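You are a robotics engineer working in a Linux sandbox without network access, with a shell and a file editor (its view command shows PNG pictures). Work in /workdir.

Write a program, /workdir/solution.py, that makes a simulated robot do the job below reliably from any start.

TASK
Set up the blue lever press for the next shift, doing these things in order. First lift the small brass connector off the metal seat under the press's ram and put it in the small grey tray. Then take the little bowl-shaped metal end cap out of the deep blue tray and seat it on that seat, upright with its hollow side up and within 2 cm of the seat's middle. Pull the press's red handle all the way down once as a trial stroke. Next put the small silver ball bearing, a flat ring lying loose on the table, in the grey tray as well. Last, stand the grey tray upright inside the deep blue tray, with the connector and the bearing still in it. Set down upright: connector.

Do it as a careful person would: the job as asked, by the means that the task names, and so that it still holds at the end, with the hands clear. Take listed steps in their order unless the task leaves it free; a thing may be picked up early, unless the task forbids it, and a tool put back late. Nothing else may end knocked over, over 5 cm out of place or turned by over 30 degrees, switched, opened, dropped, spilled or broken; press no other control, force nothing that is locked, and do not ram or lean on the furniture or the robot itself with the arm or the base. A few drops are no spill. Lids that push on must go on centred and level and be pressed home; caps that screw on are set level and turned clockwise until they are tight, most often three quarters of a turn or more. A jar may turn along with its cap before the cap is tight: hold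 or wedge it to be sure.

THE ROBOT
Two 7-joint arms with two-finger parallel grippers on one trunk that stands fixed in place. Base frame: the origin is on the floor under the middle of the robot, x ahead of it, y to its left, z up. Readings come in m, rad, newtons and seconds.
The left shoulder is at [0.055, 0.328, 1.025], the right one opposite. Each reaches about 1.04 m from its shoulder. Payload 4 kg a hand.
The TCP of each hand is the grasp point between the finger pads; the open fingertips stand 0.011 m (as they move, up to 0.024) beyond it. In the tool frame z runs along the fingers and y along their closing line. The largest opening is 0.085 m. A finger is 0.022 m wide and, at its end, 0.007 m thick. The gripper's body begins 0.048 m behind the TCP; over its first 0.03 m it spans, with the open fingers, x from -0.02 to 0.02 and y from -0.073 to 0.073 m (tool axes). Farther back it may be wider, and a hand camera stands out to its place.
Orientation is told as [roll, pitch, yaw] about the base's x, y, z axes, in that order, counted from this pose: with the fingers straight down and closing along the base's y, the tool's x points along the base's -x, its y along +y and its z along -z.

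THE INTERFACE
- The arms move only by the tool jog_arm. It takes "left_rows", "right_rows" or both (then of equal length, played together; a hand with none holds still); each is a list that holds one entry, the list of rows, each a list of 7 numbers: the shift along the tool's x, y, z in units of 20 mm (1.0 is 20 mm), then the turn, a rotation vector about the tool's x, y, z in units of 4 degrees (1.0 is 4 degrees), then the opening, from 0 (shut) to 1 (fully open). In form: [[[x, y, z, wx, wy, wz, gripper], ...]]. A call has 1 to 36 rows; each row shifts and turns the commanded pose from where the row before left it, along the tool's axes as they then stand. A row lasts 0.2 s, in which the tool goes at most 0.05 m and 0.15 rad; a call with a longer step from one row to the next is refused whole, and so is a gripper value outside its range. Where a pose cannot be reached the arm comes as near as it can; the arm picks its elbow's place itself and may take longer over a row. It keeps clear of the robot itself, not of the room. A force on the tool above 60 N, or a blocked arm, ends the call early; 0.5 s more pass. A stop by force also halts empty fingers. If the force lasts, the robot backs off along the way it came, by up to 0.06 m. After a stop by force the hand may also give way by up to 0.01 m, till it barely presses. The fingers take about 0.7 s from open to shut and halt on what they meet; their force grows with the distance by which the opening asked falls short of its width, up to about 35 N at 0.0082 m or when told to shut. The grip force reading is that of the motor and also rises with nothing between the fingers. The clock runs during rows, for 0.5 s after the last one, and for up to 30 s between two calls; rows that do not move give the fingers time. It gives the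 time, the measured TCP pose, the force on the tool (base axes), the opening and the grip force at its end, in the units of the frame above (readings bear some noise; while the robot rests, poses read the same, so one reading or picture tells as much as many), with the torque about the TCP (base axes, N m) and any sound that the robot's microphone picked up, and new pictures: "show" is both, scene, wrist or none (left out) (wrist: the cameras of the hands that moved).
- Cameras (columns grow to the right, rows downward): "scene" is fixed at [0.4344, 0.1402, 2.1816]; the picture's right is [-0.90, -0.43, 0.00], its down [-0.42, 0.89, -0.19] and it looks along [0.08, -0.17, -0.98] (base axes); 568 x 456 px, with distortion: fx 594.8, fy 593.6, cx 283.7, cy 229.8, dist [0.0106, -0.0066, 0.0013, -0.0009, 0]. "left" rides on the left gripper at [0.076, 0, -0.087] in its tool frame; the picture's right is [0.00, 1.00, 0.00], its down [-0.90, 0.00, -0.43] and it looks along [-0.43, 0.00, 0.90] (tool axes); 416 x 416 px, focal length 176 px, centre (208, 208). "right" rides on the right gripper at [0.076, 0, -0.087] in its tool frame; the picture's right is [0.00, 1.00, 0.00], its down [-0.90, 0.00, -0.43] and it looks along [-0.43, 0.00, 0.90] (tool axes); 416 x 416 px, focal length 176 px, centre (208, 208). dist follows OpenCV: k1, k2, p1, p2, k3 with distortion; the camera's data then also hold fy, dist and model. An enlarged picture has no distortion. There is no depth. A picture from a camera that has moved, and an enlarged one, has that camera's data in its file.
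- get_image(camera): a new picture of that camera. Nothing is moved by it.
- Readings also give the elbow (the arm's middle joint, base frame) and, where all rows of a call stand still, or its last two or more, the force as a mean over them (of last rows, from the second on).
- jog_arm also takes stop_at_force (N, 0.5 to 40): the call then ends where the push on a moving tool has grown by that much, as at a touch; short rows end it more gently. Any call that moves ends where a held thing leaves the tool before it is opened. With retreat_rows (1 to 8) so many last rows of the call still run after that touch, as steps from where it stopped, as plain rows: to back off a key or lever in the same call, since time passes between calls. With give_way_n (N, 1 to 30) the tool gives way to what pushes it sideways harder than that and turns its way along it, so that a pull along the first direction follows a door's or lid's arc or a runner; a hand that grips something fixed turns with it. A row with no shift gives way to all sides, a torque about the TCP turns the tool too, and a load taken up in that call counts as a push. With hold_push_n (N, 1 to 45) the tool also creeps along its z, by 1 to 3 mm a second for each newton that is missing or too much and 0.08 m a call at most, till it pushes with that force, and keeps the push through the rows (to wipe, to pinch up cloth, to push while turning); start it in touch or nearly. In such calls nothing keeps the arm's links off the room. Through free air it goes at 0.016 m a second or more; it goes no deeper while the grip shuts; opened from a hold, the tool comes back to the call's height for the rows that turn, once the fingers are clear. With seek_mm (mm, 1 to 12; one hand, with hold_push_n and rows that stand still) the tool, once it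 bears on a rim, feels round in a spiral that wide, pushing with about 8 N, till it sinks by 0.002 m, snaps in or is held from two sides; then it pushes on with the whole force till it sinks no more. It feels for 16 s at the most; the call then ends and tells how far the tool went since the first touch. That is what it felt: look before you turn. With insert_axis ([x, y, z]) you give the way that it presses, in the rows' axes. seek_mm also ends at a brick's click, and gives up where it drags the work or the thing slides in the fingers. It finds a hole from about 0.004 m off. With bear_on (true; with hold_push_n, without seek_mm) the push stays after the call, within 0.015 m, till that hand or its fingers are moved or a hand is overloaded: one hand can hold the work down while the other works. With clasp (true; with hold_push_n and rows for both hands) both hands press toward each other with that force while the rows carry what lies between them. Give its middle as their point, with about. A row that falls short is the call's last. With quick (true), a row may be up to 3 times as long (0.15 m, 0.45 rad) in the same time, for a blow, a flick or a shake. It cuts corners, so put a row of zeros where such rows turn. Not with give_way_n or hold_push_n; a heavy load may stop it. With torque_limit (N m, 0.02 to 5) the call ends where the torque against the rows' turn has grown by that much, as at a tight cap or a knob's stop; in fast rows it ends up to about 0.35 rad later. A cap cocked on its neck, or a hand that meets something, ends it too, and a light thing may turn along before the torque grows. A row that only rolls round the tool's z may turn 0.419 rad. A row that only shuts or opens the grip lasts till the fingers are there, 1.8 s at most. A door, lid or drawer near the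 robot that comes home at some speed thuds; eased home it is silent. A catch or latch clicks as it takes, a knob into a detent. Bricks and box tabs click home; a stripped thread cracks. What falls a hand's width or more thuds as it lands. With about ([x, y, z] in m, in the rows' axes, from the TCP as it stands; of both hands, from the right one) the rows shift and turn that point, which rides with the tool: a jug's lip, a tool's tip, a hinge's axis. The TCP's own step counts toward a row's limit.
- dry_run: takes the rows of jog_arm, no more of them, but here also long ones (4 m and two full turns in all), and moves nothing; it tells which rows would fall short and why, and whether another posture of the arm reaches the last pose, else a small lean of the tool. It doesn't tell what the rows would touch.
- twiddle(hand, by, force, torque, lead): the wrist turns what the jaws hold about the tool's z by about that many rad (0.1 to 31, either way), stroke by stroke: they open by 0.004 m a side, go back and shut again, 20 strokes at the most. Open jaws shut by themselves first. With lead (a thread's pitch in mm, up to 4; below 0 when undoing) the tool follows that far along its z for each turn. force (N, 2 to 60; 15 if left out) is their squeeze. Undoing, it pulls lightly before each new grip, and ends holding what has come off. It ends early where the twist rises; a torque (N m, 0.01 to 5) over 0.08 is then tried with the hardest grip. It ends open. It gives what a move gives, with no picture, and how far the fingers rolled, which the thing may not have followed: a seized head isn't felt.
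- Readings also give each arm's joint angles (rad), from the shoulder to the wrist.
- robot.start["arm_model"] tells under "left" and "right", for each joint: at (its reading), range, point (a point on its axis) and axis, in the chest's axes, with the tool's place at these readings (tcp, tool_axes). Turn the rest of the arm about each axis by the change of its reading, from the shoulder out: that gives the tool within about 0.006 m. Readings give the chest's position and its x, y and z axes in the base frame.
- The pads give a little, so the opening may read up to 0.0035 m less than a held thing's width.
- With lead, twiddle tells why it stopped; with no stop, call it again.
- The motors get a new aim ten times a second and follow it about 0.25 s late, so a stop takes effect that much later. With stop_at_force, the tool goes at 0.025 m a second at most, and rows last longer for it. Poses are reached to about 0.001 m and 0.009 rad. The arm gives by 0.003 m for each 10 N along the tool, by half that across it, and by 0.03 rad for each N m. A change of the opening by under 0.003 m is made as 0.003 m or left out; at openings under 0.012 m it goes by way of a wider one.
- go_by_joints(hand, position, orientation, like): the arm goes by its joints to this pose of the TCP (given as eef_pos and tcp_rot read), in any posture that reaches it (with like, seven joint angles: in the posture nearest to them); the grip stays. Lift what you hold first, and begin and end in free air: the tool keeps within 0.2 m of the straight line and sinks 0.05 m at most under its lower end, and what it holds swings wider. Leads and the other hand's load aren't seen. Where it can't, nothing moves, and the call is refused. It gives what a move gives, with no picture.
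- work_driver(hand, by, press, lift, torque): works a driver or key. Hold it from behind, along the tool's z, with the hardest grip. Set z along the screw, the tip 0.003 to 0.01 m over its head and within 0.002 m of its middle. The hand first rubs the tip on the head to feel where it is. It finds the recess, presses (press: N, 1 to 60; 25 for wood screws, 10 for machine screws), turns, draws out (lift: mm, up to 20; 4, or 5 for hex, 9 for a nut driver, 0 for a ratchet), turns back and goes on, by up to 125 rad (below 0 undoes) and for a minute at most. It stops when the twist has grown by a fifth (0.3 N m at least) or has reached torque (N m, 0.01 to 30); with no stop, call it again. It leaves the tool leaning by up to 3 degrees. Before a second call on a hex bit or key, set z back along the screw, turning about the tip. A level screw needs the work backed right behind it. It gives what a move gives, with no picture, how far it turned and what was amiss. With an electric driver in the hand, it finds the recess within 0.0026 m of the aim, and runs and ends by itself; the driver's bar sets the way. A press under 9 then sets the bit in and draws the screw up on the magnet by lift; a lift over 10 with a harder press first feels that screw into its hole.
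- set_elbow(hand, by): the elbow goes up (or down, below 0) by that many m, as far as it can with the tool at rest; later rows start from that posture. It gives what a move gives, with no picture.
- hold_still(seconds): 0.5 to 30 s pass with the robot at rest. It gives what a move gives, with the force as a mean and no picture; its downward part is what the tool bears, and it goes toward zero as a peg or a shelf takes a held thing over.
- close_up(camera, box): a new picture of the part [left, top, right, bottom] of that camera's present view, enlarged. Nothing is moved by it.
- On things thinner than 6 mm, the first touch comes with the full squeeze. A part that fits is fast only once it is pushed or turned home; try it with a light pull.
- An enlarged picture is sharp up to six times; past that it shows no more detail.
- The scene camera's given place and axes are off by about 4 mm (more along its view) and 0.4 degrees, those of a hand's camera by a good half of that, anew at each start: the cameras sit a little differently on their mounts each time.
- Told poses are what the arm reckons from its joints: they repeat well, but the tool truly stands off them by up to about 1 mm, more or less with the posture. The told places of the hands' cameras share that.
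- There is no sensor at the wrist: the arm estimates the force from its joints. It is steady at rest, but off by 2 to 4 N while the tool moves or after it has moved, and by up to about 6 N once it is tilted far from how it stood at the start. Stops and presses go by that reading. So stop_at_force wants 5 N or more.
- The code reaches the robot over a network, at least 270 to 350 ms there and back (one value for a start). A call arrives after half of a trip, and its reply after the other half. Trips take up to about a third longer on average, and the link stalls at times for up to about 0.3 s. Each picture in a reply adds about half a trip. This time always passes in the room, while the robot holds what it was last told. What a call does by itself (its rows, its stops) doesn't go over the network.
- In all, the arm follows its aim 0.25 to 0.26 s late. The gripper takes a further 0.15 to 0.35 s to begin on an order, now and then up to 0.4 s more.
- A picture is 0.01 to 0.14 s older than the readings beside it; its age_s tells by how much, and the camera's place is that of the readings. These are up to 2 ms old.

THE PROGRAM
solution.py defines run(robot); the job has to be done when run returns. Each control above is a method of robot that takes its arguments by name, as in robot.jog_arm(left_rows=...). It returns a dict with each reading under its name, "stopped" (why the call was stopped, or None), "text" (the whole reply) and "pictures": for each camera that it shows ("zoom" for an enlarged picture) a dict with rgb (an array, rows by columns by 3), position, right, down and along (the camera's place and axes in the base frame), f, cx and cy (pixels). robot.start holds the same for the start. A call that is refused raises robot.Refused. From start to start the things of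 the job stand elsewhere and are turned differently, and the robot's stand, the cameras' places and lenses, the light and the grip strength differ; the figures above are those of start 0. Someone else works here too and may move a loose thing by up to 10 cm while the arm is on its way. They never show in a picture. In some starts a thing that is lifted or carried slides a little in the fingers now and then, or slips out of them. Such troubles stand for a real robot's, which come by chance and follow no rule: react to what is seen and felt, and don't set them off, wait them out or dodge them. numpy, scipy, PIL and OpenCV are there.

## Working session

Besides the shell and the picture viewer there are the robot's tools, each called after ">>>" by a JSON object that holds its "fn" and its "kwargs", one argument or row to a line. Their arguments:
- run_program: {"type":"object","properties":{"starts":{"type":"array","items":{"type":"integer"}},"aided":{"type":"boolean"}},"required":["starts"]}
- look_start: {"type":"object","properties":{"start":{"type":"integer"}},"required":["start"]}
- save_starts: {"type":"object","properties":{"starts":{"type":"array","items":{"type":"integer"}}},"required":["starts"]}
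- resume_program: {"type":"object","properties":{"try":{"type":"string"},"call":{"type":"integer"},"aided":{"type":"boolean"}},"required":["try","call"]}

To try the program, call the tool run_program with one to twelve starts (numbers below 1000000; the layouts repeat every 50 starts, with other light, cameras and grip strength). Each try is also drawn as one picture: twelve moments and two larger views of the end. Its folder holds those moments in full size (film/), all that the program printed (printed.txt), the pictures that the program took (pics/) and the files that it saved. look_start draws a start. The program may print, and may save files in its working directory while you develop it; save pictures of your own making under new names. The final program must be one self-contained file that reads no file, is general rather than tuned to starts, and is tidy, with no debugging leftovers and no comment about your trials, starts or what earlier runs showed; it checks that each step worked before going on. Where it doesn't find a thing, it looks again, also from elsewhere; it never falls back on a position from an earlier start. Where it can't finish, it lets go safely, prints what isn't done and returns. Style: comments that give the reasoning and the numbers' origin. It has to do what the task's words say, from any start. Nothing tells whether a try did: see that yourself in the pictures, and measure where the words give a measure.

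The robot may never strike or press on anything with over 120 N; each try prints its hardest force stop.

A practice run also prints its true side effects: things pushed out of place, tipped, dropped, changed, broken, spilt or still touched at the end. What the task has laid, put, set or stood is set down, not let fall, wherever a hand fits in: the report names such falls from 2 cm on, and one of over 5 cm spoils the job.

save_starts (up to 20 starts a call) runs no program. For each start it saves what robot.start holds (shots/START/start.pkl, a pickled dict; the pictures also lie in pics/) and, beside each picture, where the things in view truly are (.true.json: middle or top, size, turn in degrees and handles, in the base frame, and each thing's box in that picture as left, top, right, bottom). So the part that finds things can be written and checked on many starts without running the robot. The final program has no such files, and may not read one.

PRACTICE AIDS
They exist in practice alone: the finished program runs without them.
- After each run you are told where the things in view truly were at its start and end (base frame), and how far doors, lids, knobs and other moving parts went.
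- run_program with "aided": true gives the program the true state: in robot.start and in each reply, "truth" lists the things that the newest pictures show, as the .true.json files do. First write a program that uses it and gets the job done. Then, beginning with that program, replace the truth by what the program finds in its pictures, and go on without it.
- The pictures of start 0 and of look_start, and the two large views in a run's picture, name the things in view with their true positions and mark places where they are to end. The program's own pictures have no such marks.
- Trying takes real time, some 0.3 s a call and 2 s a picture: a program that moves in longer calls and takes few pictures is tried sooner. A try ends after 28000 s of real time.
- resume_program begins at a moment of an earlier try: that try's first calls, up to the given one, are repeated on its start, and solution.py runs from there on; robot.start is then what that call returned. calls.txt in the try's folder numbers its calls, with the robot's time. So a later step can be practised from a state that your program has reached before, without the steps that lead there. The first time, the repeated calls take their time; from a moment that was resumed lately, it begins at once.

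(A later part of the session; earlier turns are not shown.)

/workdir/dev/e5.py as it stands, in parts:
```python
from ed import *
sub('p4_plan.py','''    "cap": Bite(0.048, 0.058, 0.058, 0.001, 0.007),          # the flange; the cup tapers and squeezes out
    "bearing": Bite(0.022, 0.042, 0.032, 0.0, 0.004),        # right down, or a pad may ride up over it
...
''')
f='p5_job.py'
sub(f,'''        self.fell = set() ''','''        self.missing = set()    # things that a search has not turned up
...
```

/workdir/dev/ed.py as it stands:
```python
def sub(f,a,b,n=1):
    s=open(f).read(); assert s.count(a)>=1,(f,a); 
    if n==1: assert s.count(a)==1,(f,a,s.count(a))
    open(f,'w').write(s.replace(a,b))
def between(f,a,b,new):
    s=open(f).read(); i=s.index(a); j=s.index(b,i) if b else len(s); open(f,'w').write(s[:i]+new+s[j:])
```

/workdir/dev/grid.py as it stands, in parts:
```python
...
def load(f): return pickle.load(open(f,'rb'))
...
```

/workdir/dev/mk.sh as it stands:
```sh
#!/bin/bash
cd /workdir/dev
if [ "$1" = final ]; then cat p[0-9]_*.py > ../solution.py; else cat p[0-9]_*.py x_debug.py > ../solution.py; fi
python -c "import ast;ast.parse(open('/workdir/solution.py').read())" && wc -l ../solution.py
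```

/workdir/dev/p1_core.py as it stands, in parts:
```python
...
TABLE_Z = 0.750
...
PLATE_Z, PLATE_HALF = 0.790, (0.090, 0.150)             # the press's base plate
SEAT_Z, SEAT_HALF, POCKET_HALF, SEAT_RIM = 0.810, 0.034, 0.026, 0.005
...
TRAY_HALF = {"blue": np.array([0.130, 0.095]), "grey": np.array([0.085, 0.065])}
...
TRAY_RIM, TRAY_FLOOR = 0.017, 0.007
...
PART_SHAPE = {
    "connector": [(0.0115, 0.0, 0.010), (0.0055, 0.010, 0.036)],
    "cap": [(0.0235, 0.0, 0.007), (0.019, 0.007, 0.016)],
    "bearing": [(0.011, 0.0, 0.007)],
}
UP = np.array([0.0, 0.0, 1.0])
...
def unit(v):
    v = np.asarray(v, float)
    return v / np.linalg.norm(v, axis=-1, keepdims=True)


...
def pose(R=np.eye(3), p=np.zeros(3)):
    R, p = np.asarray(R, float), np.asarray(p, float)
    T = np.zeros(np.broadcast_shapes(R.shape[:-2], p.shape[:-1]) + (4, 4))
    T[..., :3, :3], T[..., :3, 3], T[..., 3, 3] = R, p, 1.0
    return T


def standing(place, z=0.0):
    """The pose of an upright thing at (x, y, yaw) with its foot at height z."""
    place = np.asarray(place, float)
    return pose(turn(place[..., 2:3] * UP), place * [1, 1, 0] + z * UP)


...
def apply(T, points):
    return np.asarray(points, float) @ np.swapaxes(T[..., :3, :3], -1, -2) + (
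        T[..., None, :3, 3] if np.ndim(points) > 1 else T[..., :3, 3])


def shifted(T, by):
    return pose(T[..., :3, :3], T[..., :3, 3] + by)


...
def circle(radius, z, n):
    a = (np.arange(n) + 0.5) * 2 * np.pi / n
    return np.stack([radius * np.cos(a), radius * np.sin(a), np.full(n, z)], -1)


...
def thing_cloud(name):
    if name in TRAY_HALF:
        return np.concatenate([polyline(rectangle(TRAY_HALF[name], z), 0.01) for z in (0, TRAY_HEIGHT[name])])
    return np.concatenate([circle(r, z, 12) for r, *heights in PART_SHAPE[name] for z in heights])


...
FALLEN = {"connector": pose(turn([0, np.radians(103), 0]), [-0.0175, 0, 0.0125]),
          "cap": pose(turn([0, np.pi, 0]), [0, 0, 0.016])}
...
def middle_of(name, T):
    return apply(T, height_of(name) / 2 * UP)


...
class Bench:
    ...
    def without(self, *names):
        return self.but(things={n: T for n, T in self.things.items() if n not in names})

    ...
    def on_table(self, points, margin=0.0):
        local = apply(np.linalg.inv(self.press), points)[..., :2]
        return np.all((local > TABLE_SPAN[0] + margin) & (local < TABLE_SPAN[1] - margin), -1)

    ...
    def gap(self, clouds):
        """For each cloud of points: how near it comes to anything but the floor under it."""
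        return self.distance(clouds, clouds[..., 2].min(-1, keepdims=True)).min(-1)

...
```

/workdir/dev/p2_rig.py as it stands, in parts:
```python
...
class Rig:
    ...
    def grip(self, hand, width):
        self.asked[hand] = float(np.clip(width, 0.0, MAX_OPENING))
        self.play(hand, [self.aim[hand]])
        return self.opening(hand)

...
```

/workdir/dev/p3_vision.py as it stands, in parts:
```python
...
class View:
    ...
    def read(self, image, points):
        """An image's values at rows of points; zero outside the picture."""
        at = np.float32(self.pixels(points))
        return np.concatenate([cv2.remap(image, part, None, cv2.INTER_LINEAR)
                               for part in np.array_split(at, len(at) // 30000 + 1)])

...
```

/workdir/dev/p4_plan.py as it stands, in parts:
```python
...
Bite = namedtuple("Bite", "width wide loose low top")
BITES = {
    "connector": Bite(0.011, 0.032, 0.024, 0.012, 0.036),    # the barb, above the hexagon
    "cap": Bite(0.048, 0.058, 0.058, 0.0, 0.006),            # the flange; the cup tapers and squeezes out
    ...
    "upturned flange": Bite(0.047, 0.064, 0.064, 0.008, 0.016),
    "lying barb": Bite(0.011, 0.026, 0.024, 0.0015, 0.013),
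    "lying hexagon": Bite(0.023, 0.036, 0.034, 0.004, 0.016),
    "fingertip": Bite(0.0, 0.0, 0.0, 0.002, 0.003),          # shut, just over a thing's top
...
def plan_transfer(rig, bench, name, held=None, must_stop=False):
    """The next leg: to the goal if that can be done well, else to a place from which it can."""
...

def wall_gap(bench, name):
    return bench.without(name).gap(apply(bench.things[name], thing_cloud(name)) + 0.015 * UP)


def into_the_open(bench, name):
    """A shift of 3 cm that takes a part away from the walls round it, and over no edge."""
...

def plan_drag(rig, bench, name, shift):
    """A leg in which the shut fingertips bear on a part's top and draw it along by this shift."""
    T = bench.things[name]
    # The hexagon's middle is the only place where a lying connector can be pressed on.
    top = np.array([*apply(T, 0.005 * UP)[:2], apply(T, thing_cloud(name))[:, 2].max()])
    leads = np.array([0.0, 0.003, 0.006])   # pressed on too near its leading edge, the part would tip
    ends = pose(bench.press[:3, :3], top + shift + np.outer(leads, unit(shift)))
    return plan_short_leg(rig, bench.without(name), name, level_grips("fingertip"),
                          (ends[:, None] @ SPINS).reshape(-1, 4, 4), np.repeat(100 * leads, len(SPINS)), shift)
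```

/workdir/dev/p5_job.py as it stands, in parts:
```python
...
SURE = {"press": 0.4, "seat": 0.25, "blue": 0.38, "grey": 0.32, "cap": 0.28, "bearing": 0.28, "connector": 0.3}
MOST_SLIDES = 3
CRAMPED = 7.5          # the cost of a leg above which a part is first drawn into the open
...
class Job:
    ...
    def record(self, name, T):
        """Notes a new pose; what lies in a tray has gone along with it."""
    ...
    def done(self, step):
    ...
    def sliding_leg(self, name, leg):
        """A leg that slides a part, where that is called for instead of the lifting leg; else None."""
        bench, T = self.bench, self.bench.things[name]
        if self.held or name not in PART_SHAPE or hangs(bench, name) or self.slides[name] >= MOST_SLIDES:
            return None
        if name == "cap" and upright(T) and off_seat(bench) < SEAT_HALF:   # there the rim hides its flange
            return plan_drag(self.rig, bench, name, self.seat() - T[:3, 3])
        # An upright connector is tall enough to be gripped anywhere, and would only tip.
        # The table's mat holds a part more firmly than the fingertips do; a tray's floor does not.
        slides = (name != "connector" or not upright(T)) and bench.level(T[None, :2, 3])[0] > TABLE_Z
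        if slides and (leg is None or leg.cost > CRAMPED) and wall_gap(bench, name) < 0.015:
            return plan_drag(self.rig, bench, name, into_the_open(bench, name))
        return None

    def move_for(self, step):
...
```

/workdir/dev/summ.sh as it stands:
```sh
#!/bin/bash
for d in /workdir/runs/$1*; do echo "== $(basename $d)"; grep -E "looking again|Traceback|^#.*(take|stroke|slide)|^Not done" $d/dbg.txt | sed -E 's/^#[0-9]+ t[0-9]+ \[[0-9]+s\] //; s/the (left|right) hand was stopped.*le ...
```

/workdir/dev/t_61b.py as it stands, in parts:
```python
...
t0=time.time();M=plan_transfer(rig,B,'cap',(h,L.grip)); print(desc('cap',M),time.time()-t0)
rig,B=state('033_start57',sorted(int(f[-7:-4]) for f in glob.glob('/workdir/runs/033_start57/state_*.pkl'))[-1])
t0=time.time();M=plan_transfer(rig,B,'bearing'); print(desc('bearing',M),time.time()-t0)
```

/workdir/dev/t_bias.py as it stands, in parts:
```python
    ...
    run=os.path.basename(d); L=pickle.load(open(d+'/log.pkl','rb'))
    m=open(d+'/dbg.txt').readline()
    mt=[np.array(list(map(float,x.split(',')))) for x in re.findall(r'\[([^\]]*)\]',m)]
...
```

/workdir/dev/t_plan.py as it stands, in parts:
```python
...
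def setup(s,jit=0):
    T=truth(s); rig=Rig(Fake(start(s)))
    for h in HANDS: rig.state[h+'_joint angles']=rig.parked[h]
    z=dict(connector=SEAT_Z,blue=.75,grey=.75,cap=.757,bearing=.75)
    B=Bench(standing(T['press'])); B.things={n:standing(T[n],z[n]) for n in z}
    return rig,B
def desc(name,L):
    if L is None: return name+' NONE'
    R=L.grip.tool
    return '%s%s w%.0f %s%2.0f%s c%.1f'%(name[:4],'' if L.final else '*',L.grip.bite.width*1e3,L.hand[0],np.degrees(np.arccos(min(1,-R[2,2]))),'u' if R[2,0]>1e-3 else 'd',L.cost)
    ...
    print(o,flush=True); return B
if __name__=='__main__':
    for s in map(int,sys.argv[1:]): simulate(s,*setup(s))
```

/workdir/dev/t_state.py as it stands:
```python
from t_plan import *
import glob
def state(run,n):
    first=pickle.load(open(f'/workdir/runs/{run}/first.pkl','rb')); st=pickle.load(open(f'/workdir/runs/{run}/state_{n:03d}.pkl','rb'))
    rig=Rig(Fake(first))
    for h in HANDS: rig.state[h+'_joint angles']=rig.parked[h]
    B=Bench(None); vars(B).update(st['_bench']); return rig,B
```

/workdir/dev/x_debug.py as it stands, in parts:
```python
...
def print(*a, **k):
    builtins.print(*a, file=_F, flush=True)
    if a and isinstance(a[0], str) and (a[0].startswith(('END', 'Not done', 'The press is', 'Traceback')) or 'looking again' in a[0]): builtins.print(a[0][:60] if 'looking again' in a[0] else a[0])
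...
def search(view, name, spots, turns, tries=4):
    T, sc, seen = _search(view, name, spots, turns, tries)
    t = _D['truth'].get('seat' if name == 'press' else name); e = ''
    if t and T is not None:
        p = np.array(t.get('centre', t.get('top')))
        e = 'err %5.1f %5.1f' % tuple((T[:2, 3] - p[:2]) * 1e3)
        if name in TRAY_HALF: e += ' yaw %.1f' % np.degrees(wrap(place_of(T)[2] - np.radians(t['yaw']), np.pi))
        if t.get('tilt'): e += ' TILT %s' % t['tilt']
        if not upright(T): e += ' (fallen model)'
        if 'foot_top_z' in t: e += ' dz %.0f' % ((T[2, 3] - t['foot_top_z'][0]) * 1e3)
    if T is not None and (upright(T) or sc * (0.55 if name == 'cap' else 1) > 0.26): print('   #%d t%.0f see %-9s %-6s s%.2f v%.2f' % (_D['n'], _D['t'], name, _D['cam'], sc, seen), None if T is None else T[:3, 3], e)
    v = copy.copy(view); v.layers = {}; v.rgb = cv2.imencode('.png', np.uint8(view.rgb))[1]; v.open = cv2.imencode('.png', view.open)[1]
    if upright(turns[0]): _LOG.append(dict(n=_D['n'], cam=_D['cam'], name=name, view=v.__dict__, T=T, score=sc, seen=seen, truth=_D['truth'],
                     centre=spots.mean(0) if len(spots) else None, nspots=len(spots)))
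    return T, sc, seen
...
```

```bash
cd /workdir/dev; cat > e6.py <<'E'
from ed import *
f='p4_plan.py'
between(f,'def wall_gap','def plan_drag','''def into_the_open(bench, name, wanted):
    """The shift that takes a part farthest from what is round it; None if its gap is as wanted, or as good as it gets."""
    clear, T = bench.without(name), bench.things[name]
    shifts = np.arange(6)[:, None, None] * circle(0.01, 0.0, 24)   # by length, by direction
    outline = apply(T, thing_cloud(name)) + 0.015 * UP
    gaps = np.array([clear.gap(outline + row[:, None]) for row in shifts])
    # On its way it must come no nearer to anything, and stay off every edge.
    beyond = T[:3, 3] + shifts + circle(0.015, 0.0, 24)
    level = clear.level(beyond.reshape(-1, 3)[:, :2]).reshape(gaps.shape) == clear.level(T[None, :2, 3])
    good = np.cumprod(level & (gaps > min(gaps[0, 0], 0.012) - 0.001), 0)
    gain = good * (np.minimum(gaps, 0.04) - gaps[0, 0] - 0.1 * np.linalg.norm(shifts, axis=-1))
    return shifts.reshape(-1, 3)[gain.argmax()] if gaps[0, 0] < wanted and gain.max() > 0.002 else None


''')
sub(f,'"lying barb": Bite(0.011, 0.026, 0.024, 0.0015, 0.013)','"lying barb": Bite(0.011, 0.022, 0.022, 0.0015, 0.013)')
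sub(f,'"lying hexagon": Bite(0.023, 0.036, 0.034, 0.004, 0.016)','"lying hexagon": Bite(0.023, 0.034, 0.034, 0.004, 0.016)')
f='p5_job.py'
sub(f,'''        if slides and (leg is None or leg.cost > CRAMPED) and wall_gap(bench, name) < 0.015:
            return plan_drag(self.rig, bench, name, into_the_open(bench, name))
        return None
''','''        if not slides or leg and leg.cost < CRAMPED:
            return None
        shift = into_the_open(bench, name, 0.015 if leg else 0.04)
        return None if shift is None else plan_drag(self.rig, bench, name, shift)
''')
sub(f,'MOST_SLIDES = 3','MOST_SLIDES = 4')
E
PYTHONPATH=. python e6.py && ./mk.sh; cat > t_mc.py <<'E'
from t_plan import *
class Dry(Job):
    def __init__(s,rig,B):
        s.rig=rig; s.bench=B; s.held=None; s.doubted=set(); s.missing=set(); s.fell=set(); s.slides=Counter(); s.pressed=False
        s.stroked=False; s.tray_handy=True; s.tray_shifted=False; s.log=[]
    def take(s,name,leg): s.log.append(desc(name,leg).split(' ')[0]+'%s%.0f'%(leg.hand[0],leg.cost))
    def put(s,name,leg):
        g=leg.carry[-1]@np.linalg.inv(leg.grip.tool)
        if name=='cap' and 0.3<g[2,2]<0.9: g=pose(p=[*(g[:2,3]-0.01*unit(g[:2,2])),PLATE_Z])
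        s.record(name,g); s.fell.discard(name)
    def slide(s,name,leg):
        d=(leg.carry[-1]-leg.approach[-1])[:3,3]; s.log.append('slide%.0f'%(np.linalg.norm(d)*1e3)); s.record(name,shifted(s.bench.things[name],d+[*rng.normal(0,0.002,2),0]))
    def stroke(s): s.stroked=True
    def find(s,n): pass
def rand_in(B,name,T0,half,z,lying):
    for _ in range(2000):
        T=T0@standing([*(rng.uniform(-1,1,2)*half),rng.uniform(0,7)],z); T=T@FALLEN[name] if lying else T
        c=B.without(name); pts=apply(T,thing_cloud(name))
        lv=c.level(pts[:,:2])
        if c.gap(pts+0.004*UP)>0.001 and np.all(np.abs(lv-(T0[2,3]+z))<1e-4) and c.on_table(pts,0.02).all(): return T
def scenario(s,kind):
    rig,B=setup(s); J=Dry(rig,B); th=B.things
    for n in PART_SHAPE: J.record(n,th[n])
    L=plan_transfer(rig,B,'grey')
    if L and not L.final: J.put('grey',L)
    name,where,lying=kind.split('-'); lying=lying=='L'
    def placed(n):
        if n=='cap': J.record(n,shifted(B.press,SEAT_Z*UP)); J.stroked=True
        else: J.record(n,th['grey']@pose(p=[0,0.022*(n=='connector'),TRAY_FLOOR]))
    if name!='connector': placed('connector')
    if name=='bearing' or where=='grey2': placed('cap')
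    if where=='grey2': J.record('bearing',rand_in(B.without('connector'),'bearing',th['grey'],TRAY_HALF['grey'],TRAY_FLOOR,False)); where='grey'
    if where in TRAY_HALF: T=rand_in(B,name,th[where],TRAY_HALF[where],TRAY_FLOOR,lying)
    elif where=='plate': T=rand_in(B,name,B.press@pose(p=[-0.045,0,0]),np.array([0.045,0.12]),PLATE_Z,lying)
    elif where=='seat': T=B.press@standing([*rng.uniform(-.008,.008,2),rng.uniform(0,7)],SEAT_Z)@FALLEN[name]
    else:
        a,b={'connector':(B.press,th['grey']),'cap':(th['blue'],B.press),'bearing':(th['bearing'],th['grey'])}[name]; T=None
        while T is None:
            u=rng.uniform(); T=rand_in(B,name,pose(p=(a[:3,3]*u+b[:3,3]*(1-u))*[1,1,0]),np.array([0.07,0.07]),TABLE_Z,lying)
    J.record(name,T); J.fell.add(name)
    ref=th[where] if where in TRAY_HALF else B.press; loc=np.linalg.inv(ref)@T
    info='%2d %-18s at %s dir %s:'%(s,kind,(apply(np.linalg.inv(ref),middle_of(name,T))[:2]*1e3).round(),loc[:2,2].round(1)); t0=time.time(); ok='LOOP'
    for k in range(10):
        if J.done(name): ok='ok'; break
        try: J.move_for(name)
        except Setback as e: ok='ok(stays)' if J.done(name) else 'FAIL'; break
    print(info,' '.join(J.log),ok,'%.0fs'%(time.time()-t0),flush=True)
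if __name__=='__main__':
    seed,n=int(sys.argv[1]),int(sys.argv[2])
    for i in range(n):
        for j,kind in enumerate(sys.argv[3:]):
            if os.environ.get('ONLY') and '%d,%d'%(i,j) not in os.environ['ONLY'].split(): continue
            rng=np.random.default_rng([seed,i,j]); print('%d:%d,%d'%(seed,i,j),end=' '); scenario(int(rng.integers(30)),kind)
E
export OMP_NUM_THREADS=1; (timeout 560 python t_mc.py 1 30 connector-grey-L connector-grey2-L > /tmp/a.txt 2>&1 & timeout 560 python t_mc.py 2 30 connector-table-L connector-plate-L connector-blue-L connector-seat-L > /tmp/b.txt 2>&1; wait); cat /tmp/a.txt /tmp/b.txt
```

```text
2103 ../solution.py
1:0,0 14 connector-grey-L   at [-32. -10.] dir [ 0.9 -0.5]: slide30 grey*l5 FAIL 23s
1:0,1 29 connector-grey2-L  at [  2. -14.] dir [ 0.5 -0.8]: slide30 conn*r5 conn*r1 connr1 ok 15s
1:1,0 15 connector-grey-L   at [19.  1.] dir [0.4 0.9]: conn*l7 conn*l4 connl0 ok 10s
1:1,1 10 connector-grey2-L  at [ 22. -26.] dir [-0.5 -0.9]: slide20 grey*l6 FAIL 15s
1:2,0 19 connector-grey-L   at [-12. -10.] dir [-0.4  0.9]: slide20 conn*l10 conn*r2 connl2 ok 7s
1:2,1 18 connector-grey2-L  at [ -3. -10.] dir [ 0.5 -0.8]: conn*l6 conn*l2 connl0 ok 4s
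1:3,0 13 connector-grey-L   at [16. 13.] dir [0. 1.]: slide10 slide10 conn*r6 conn*r2 connl0 ok 32s
1:3,1  5 connector-grey2-L  at [-44. -10.] dir [-0.5 -0.9]: slide20 conn*l7 conn*l4 connl1 ok 14s
1:4,0 18 connector-grey-L   at [-36.  15.] dir [ 0.4 -0.9]: conn*l5 conn*l2 connl0 ok 4s
1:4,1 18 connector-grey2-L  at [-24.  20.] dir [-0.9  0.4]: slide30 conn*l5 conn*l2 connl1 ok 13s
1:5,0 24 connector-grey-L   at [ 46. -20.] dir [-0.1 -1. ]: slide30 conn*l6 conn*r3 connl1 ok 6s
1:5,1  4 connector-grey2-L  at [-37.  19.] dir [-0.1 -1. ]: conn*l5 conn*l2 connl1 ok 4s
1:6,0 21 connector-grey-L   at [11. 24.] dir [0.6 0.7]: conn*l6 conn*r1 connl2 ok 6s
1:6,1 20 connector-grey2-L  at [-23.  22.] dir [-0.8  0.6]: slide30 conn*l5 conn*l1 connl1 ok 9s
1:7,0 23 connector-grey-L   at [20. 19.] dir [-0.7  0.7]: conn*l7 conn*r1 connr2 ok 4s
1:7,1 18 connector-grey2-L  at [ 9. 24.] dir [ 0.8 -0.5]: conn*l5 conn*l2 connl0 ok 4s
1:8,0  1 connector-grey-L   at [37. 36.] dir [1.  0.2]: slide40 conn*l6 conn*r1 connl1 ok 8s
1:8,1  7 connector-grey2-L  at [-36.   1.] dir [0.9 0.3]: grey*r5 slide20 FAIL 20s
1:9,0  8 connector-grey-L   at [  1. -17.] dir [-1.   0.1]: conn*l7 conn*l4 connl1 ok 4s
1:9,1 18 connector-grey2-L  at [21. 22.] dir [0.5 0.8]: conn*l6 conn*l1 connl0 ok 6s
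1:10,0  5 connector-grey-L   at [  0. -26.] dir [ 0.9 -0.3]: slide30 conn*l4 conn*l1 connl0 ok 7s
1:10,1  6 connector-grey2-L  at [35. -4.] dir [-0.4 -0.9]: conn*l5 conn*r2 connl0 ok 3s
1:11,0 27 connector-grey-L   at [ 21. -24.] dir [-0.3 -0.9]: conn*l6 conn*l1 connl0 ok 3s
1:11,1  0 connector-grey2-L  at [-12. -30.] dir [-0.7 -0.7]: slide30 conn*l5 conn*l2 connl0 ok 9s
1:12,0 26 connector-grey-L   at [ 17. -28.] dir [-0.5 -0.8]: slide30 conn*l8 conn*r5 connl1 ok 4s
1:12,1 10 connector-grey2-L  at [ 32. -22.] dir [-0.5  0.9]: slide30 conn*l7 conn*r4 connl1 ok 10s
1:13,0  8 connector-grey-L   at [-36.  26.] dir [1. 0.]: slide40 conn*l7 conn*l4 connl1 ok 10s
1:13,1 12 connector-grey2-L  at [-21.  -8.] dir [-1.  0.]: conn*l6 conn*l3 connr1 ok 5s
1:14,0 26 connector-grey-L   at [46.  1.] dir [ 0.8 -0.5]: slide30 grey*l5 conn*l6 conn*r2 connl1 ok 16s
1:14,1  7 connector-grey2-L  at [-11. -12.] dir [-0.6  0.8]: conn*l5 conn*l2 connl1 ok 9s
1:15,0  7 connector-grey-L   at [23. 29.] dir [0.8 0.5]: slide40 conn*l5 conn*l2 connl0 ok 11s
1:15,1 15 connector-grey2-L  at [-16. -23.] dir [ 0.8 -0.5]: slide10 conn*l6 conn*l2 connl1 ok 12s
1:16,0 17 connector-grey-L   at [ 28. -11.] dir [1.  0.2]: slide20 conn*l7 conn*r2 connl1 ok 6s
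1:16,1 11 connector-grey2-L  at [ 34. -19.] dir [1.  0.2]: conn*l8 conn*l5 connl0 ok 5s
1:17,0 22 connector-grey-L   at [-31.  26.] dir [0.9 0.3]: slide30 conn*r6 conn*r1 connr0 ok 14s
1:17,1 28 connector-grey2-L  at [ 19. -34.] dir [-0.9 -0.3]: slide20 conn*l5 conn*l1 connl1 ok 11s
1:18,0 13 connector-grey-L   at [  8. -27.] dir [-0.1 -1. ]: conn*r6 conn*l3 connr0 ok 4s
1:18,1 29 connector-grey2-L  at [42.  2.] dir [ 0.8 -0.5]: slide10 conn*l7 conn*l1 connl1 ok 10s
1:19,0  3 connector-grey-L   at [ 7. -8.] dir [0.3 0.9]: conn*l7 conn*l5 connl0 ok 7s
1:19,1 24 connector-grey2-L  at [ 50. -13.] dir [ 0.2 -1. ]: slide20 conn*l6 conn*r3 connl1 ok 7s
1:20,0 10 connector-grey-L   at [35. -0.] dir [0.2 1. ]: conn*l7 conn*l4 connl0 ok 4s
1:20,1  2 connector-grey2-L  at [-34.  -6.] dir [ 1.  -0.2]: conn*l5 conn*l1 connl1 ok 4s
1:21,0 18 connector-grey-L   at [-12. -26.] dir [-1.   0.2]: slide30 conn*l9 conn*l5 connl1 ok 18s
1:21,1  9 connector-grey2-L  at [-8. -1.] dir [-1.   0.2]: conn*l6 conn*l3 connl0 ok 3s
1:22,0  2 connector-grey-L   at [-44.  14.] dir [-0.1 -1. ]: slide20 conn*r4 conn*r1 connr0 ok 10s
1:22,1 10 connector-grey2-L  at [-3.  8.] dir [ 1.  -0.1]: conn*l6 conn*r1 connl1 ok 4s
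1:23,0  0 connector-grey-L   at [39.  4.] dir [1.  0.1]: conn*l7 conn*l4 connl0 ok 6s
1:23,1 10 connector-grey2-L  at [-18.  35.] dir [1.  0.1]: slide30 conn*l7 conn*l4 connl0 ok 13s
1:24,0  1 connector-grey-L   at [53. 26.] dir [0.4 0.9]: slide40 conn*l6 conn*r3 connr3 ok 6s
1:24,1 11 connector-grey2-L  at [ 49. -26.] dir [ 0.5 -0.8]: slide20 conn*l5 conn*r1 connl1 ok 9s
1:25,0 15 connector-grey-L   at [ -7. -24.] dir [0.5 0.8]: conn*l7 conn*l4 connl0 ok 5s
1:25,1 22 connector-grey2-L  at [-28.  21.] dir [0.6 0.8]: slide20 grey*l6 conn*r8 conn*r4 connr1 ok 26s
1:26,0 24 connector-grey-L   at [12. -8.] dir [0.7 0.7]: conn*l5 conn*l1 connl0 ok 3s
2:0,0 25 connector-table-L  at [-160.  124.] dir [ 0.3 -0.9]: grey*l6 FAIL 26s
2:0,1 12 connector-plate-L  at [-1. 93.] dir [ 1. -0.]: slide10 conn*l8 conn*r2 connr1 ok 10s
2:0,2 25 connector-blue-L   at [-55. -49.] dir [-0.8 -0.5]: slide30 conn*r6 conn*r1 connr1 ok 12s
2:0,3  3 connector-seat-L   at [5. 0.] dir [ 0.9 -0.2]: conn*l7 conn*r1 connl0 ok 3s
2:1,0  8 connector-table-L  at [-137.   49.] dir [0.5 0.9]: conn*r5 conn*l2 connl0 ok 3s
2:1,1 13 connector-plate-L  at [-69.  88.] dir [-0.7 -0.6]: conn*r2 connr1 ok 3s
2:1,2  4 connector-blue-L   at [43. 22.] dir [-0.6 -0.7]: conn*r6 conn*r3 connl0 ok 5s
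2:1,3 27 connector-seat-L   at [-4.  5.] dir [1.  0.1]: conn*r9 conn*r3 connl1 ok 16s
2:2,0 15 connector-table-L  at [-112.    7.] dir [-0.4 -0.9]: grey*l6 FAIL 11s
2:2,1  3 connector-plate-L  at [-71.   8.] dir [-0.9  0.4]: conn*l3 connl0 ok 2s
2:2,2  3 connector-blue-L   at [76. 52.] dir [-1.  -0.1]: slide30 grey*l6 FAIL 20s
2:2,3 16 connector-seat-L   at [-1.  7.] dir [-0.8 -0.6]: conn*r2 connl0 ok 2s
2:3,0 28 connector-table-L  at [-156.    6.] dir [0.3 0.9]: grey*l5 FAIL 21s
2:3,1 24 connector-plate-L  at [-14. 102.] dir [-0.9  0.3]: slide20 conn*l3 connl0 ok 3s
2:3,2 19 connector-blue-L   at [-4. 47.] dir [-0.9  0.4]: slide50 grey*l5 FAIL 15s
2:3,3 16 connector-seat-L   at [ 1. -5.] dir [0.4 0.9]: grey*l5 FAIL 9s
2:4,0 25 connector-table-L  at [-176.   93.] dir [ 0.2 -1. ]: conn*r2 connr1 ok 3s
2:4,1 12 connector-plate-L  at [-45.  71.] dir [0.9 0.4]: conn*r6 conn*r1 connr1 ok 7s
2:4,2 27 connector-blue-L   at [-37.   5.] dir [-0.8 -0.5]: conn*r7 conn*r4 connl0 ok 2s
2:4,3 12 connector-seat-L   at [ 3. -6.] dir [ 0.1 -1. ]: grey*l6 FAIL 8s
2:5,0 22 connector-table-L  at [-122.   62.] dir [0.2 0.9]: conn*r7 conn*r4 connr1 ok 7s
2:5,1  6 connector-plate-L  at [-22. -75.] dir [0.5 0.8]: grey*l6 FAIL 9s
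2:5,2 20 connector-blue-L   at [ 82. -20.] dir [-0.9  0.4]: conn*r10 conn*l7 connl0 ok 6s
2:5,3 10 connector-seat-L   at [-3. -0.] dir [-0.2  0.9]: grey*l6 FAIL 9s
2:6,0  6 connector-table-L  at [-358.  144.] dir [-0.7 -0.6]: grey*l6 conn*r5 conn*r2 connr0 ok 10s
2:6,1  2 connector-plate-L  at [-26.  65.] dir [0.9 0.4]: slide10 grey*l6 FAIL 10s
2:6,2 12 connector-blue-L   at [ 85. -34.] dir [-0.7  0.7]: conn*r5 conn*r2 connr1 ok 4s
2:6,3  6 connector-seat-L   at [-5.  3.] dir [-0.9  0.5]: grey*l6 FAIL 5s
2:7,0 19 connector-table-L  at [-169.   51.] dir [-0.1 -1. ]: conn*r5 conn*r2 connl2 ok 3s
2:7,1 15 connector-plate-L  at [-35. -57.] dir [-0.2  1. ]: slide20 grey*l6 FAIL 16s
2:7,2 24 connector-blue-L   at [-42.  28.] dir [-0.9 -0.3]: slide20 grey*l6 FAIL 20s
2:7,3  5 connector-seat-L   at [4. 5.] dir [ 0.8 -0.5]: grey*l5 FAIL 5s
2:8,0 15 connector-table-L  at [-210.  188.] dir [0.3 0.9]: grey*l6 conn*l8 conn*l5 connl0 ok 14s
2:8,1 22 connector-plate-L  at [ -3. -65.] dir [ 1.  -0.1]: grey*l6 FAIL 9s
2:8,2 13 connector-blue-L   at [-72.   1.] dir [-0.  1.]: slide10 slide10 grey*r6 FAIL 26s
2:8,3  8 connector-seat-L   at [5. 3.] dir [0.1 1. ]: grey*l6 FAIL 9s
2:9,0 28 connector-table-L  at [-285.   46.] dir [-0.5  0.9]: conn*r7 conn*l4 connr0 ok 4s
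2:9,1 14 connector-plate-L  at [-54. -49.] dir [ 1. -0.]: slide10 grey*l5 FAIL 28s
2:9,2 12 connector-blue-L   at [ 5. 41.] dir [-0.7  0.7]: conn*r6 conn*r2 connr1 ok 4s
2:9,3 29 connector-seat-L   at [-7. -5.] dir [ 0.9 -0.4]: grey*l5 FAIL 5s
2:10,0 23 connector-table-L  at [-292.  212.] dir [-0.9 -0.4]: grey*l5 conn*l5 conn*r2 connl2 ok 9s
2:10,1 15 connector-plate-L  at [-26. -46.] dir [-0.9  0.4]: slide20 conn*l6 conn*l3 connl0 ok 8s
2:10,2 24 connector-blue-L   at [-83. -17.] dir [ 0.3 -0.9]: grey*l6 FAIL 12s
2:10,3 28 connector-seat-L   at [-0.  2.] dir [-0.8  0.6]: grey*l5 FAIL 4s
2:11,0 16 connector-table-L  at [-196.   53.] dir [-0.7 -0.6]: grey*l5 conn*l2 connl0 ok 9s
2:11,1 14 connector-plate-L  at [-11.  83.] dir [-0.9  0.4]: grey*l5 FAIL 4s
2:11,2 19 connector-blue-L   at [49. 14.] dir [1.  0.2]: slide20 grey*l5 FAIL 23s
2:11,3 28 connector-seat-L   at [-6. -3.] dir [ 0.9 -0.3]: conn*r7 conn*r1 connr0 ok 10s
2:12,0 17 connector-table-L  at [-320.  254.] dir [ 0.6 -0.7]: grey*l5 FAIL 4s
2:12,1 27 connector-plate-L  at [-57.  96.] dir [1.  0.1]: grey*l6 FAIL 19s
2:12,2 29 connector-blue-L   at [-88. -24.] dir [0.8 0.5]: conn*r5 conn*r1 connr1 ok 4s
```

```bash
cd /workdir/dev; python - <<'E'
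import glob,re,numpy as np,pickle
from t_state import *
for d in sorted(glob.glob('/workdir/runs/0[23]*')):
    try: L=open(d+'/dbg.txt').read().split('\n')
    except: continue
    cur=None;last=None
    sts=sorted(glob.glob(d+'/state_*.pkl'))
    for i,l in enumerate(L):
        m=re.match(r'#(\d+) t\d+ \[\d+s\] (take|put|slide) (\w+) (w\d+)',l)
        if m: cur=m.groups()
        if 'left the tool' in l and 'jog_arm' in l and cur[1]!='slide':
            n=int(l.split()[0][1:]); p=np.array(eval(re.search(r'\[[^\]]*\]',l).group(0)))
            nxt=[f for f in sts if int(f[-7:-4])>n]
            if len(nxt)<2: continue
            b0=pickle.load(open([f for f in sts if int(f[-7:-4])<=n][-1],'rb'))['_bench']; b=pickle.load(open(nxt[1],'rb'))['_bench']
            P=np.linalg.inv(b['press']); name=cur[2]
            land=next((x for x in L[i:i+60] if 'see %-9s'%name in x and float(x.split()[5][1:])>0.3),'')
            print(d[-11:],name,cur[3],'hand at',apply(P,p).round(2),'from',apply(P,b0['things'][name][:3,3]).round(2) if name in b0['things'] else '', re.sub(r'err\s+\S+\s+\S+','',land[land.find('['):])[:70])
E
```

```text
Traceback (most recent call last):
  File "<stdin>", line 11, in <module>
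TypeError: 'NoneType' object is not subscriptable
```

```bash
cd /workdir/dev; cat > t_slips.py <<'E'
import glob,re,numpy as np,pickle
from t_state import *
for d in sorted(glob.glob('/workdir/runs/0[123]*')):
    try: L=open(d+'/dbg.txt').read().split('\n')
    except: continue
    cur=None;last=None
    sts=sorted(glob.glob(d+'/state_*.pkl'))
    for i,l in enumerate(L):
        m=re.match(r'#(\d+) t\d+ \[\d+s\] (take|put|slide) (\w+) (w\d+)',l)
        if m: cur=m.groups()
        if 'left the tool' in l and 'jog_arm' in l and cur and cur[1]!='slide':
            n=int(l.split()[0][1:]); p=np.array(eval(re.search(r'\[[^\]]*\]',l).group(0)))
            nxt=[f for f in sts if int(f[-7:-4])>=n]
            if len(nxt)<1: continue
            b0=pickle.load(open([f for f in sts if int(f[-7:-4])<n][-1],'rb'))['_bench']; b=pickle.load(open(nxt[0],'rb'))['_bench']
            P=np.linalg.inv(b['press']); name=cur[2]
            land=next((x for x in L[i:i+60] if 'see %-9s'%name in x and float(x.split()[5][1:])>0.3),'')
            lp=land and apply(P,np.array(land[land.find('[')+1:land.find(']')].split(),float)).round(2)
            print(d[-11:],name[:4],cur[3],'hand',apply(P,p).round(2),'from',apply(P,b0['things'][name][:3,3]).round(2) if b0 and name in b0['things'] else '','to',lp, (re.search(r'TILT \d+',land) or [''])[0])
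E
python t_slips.py
```

```text
022_start13 conn w11 hand [-0.09  0.01  0.87] from  to [-0.05  0.01  0.79] 
022_start13 conn w11 hand [-0.19  0.03  0.87] from [-0.05  0.01  0.79] to [-0.16  0.03  0.75] 
022_start13 conn w11 hand [-0.27  0.05  0.87] from [-0.18  0.03  0.75] to [-0.25  0.05  0.76] TILT 103
022_start13 conn w11 hand [-0.46  0.3   0.82] from [-0.44  0.27  0.76] to [-0.44  0.24  0.76] TILT 103
022_start16 cap w48 hand [-0.33 -0.05  0.84] from [-0.45 -0.27  0.76] to [-0.33 -0.05  0.75] 
022_start17 bear w22 hand [-0.12  0.02  0.78] from [-0.11  0.02  0.75] to [-0.11  0.02  0.75] 
022_start21 cap w48 hand [-0.43 -0.1   0.86] from [-0.43 -0.09  0.76] to [-0.43 -0.07  0.76] 
022_start23 grey w17 hand [-0.14  0.2   0.84] from  to [-0.17  0.29  0.75] 
022_start25 grey w17 hand [-0.38  0.13  0.85] from  to [-0.38  0.21  0.75] 
022_start29 conn w11 hand [-0.45  0.14  0.82] from [-0.   -0.01  0.81] to [-0.49  0.17  0.77] TILT 104
033_start13 cap w48 hand [-0.46 -0.25  0.87] from [-0.45 -0.25  0.75] to [-0.45 -0.25  0.75] 
033_start13 bear w22 hand [-0.35  0.01  0.87] from [-0.22 -0.03  0.75] to [-0.33  0.01  0.75] 
033_start17 bear w22 hand [-0.3   0.16  0.84] from [-0.23 -0.03  0.75] to [-0.29  0.14  0.75] 
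033_start72 conn w11 hand [-0.28  0.11  0.81] from  to [-0.28  0.1   0.76] 
033_start72 cap w48 hand [-0.32 -0.18  0.88] from [-0.31 -0.18  0.76] to [-0.32 -0.17  0.76] 
033_start77 bear w22 hand [-0.36  0.3   0.79] from [-0.23  0.17  0.75] to [-0.36  0.31  0.76] 
039_start54 conn w11 hand [-0.26  0.12  0.86] from  to [-0.21  0.12  0.75] TILT 103
039_start54 conn w11 hand [-0.47  0.25  0.93] from [-0.21 -0.15  0.75] to [-0.4   0.26  0.77] TILT 103
039_start54 cap w48 hand [-0.42 -0.07  0.87] from [-0.42 -0.07  0.76] to [-0.43 -0.06  0.76] 
039_start54 cap w48 hand [-0.26 -0.12  0.82] from [-0.27 -0.11  0.75] to [-0.28 -0.11  0.75] 
039_start55 conn w11 hand [-0.42  0.27  0.85] from  to [-0.42  0.28  0.77] TILT 104
039_start55 conn w11 hand [-0.45  0.28  0.84] from [-0.41  0.01  0.75] to [-0.44  0.29  0.76] 
039_start55 bear w22 hand [-0.38  0.05  0.82] from [-0.12  0.1   0.75] to [-0.36  0.06  0.75] 
039_start56 conn w11 hand [-0.25  0.06  0.89] from  to [-0.26  0.08  0.75] TILT 103
039_start56 grey w17 hand [-0.39  0.13  0.88] from [-0.46  0.16  0.75] to [-0.45  0.16  0.75] 
039_start60 cap w48 hand [-0.43  0.01  0.89] from [-0.49 -0.24  0.76] to [-0.43  0.01  0.75] 
039_start60 cap w48 hand [-0.43  0.01  0.88] from [-0.43  0.01  0.75] to [-0.44  0.01  0.75] 
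039_start66 cap w48 hand [-0.39  0.02  0.82] from [-0.43  0.03  0.75] to [-0.41  0.03  0.75] 
039_start66 cap w48 hand [-0.41  0.02  0.82] from [-0.38  0.03  0.75] to [-0.41  0.03  0.75] 
```

```bash
cd /workdir/dev; ls; wc -l p1_core.py p2_rig.py p3_vision.py p4_plan.py p5_job.py; cat mk.sh; ls ../runs | tail -20
```

```text
bak1
bak2
bak3
bak4
bak5
base0.py
e1.py
e2.py
e3.py
e4.py
e5.py
e6.py
ed.py
fitprof.py
grid.py
hook_drag.py.txt
hook_stage.py.txt
k1.txt
k2.txt
kin0.py
load.py
logs.py
mk.sh
mont.py
p1_core.py
p2_rig.py
p3_vision.py
p4_plan.py
p5_job.py
refit.py
resume.txt
summ.sh
t_17.py
t_56.py
t_57.py
t_61.py
t_61b.py
t_bias.py
t_brass.py
t_cal.py
t_col.py
t_drag.py
t_f3.py
t_f4.py
t_fall.py
t_fall2.py
t_gaps.py
t_gaps2.py
t_k15.py
t_keep.py
t_kin.py
t_map.py
t_mc.py
t_plan.py
t_prof.py
t_scene.py
t_seat.py
t_slips.py
t_stage.py
t_state.py
t_strip.py
t_strip2.py
t_strip3.py
t_v.py
truth.py
x1.py
x2.py
x3.py
x4.py
x5.py
x5.txt
x6.py
x_debug.py
x_util.py
   438 p1_core.py
   185 p2_rig.py
   377 p3_vision.py
   467 p4_plan.py
   515 p5_job.py
  1982 total
#!/bin/bash
cd /workdir/dev
if [ "$1" = final ]; then cat p[0-9]_*.py > ../solution.py; else cat p[0-9]_*.py x_debug.py > ../solution.py; fi
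python -c "import ast;ast.parse(open('/workdir/solution.py').read())" && wc -l ../solution.py
033_start73
033_start77
034_start29
035_start29
036_start61
037_start61
038_start57
039_start50
039_start52
039_start53
039_start54
039_start55
039_start56
039_start58
039_start59
039_start60
039_start62
039_start63
039_start66
040_start56
```

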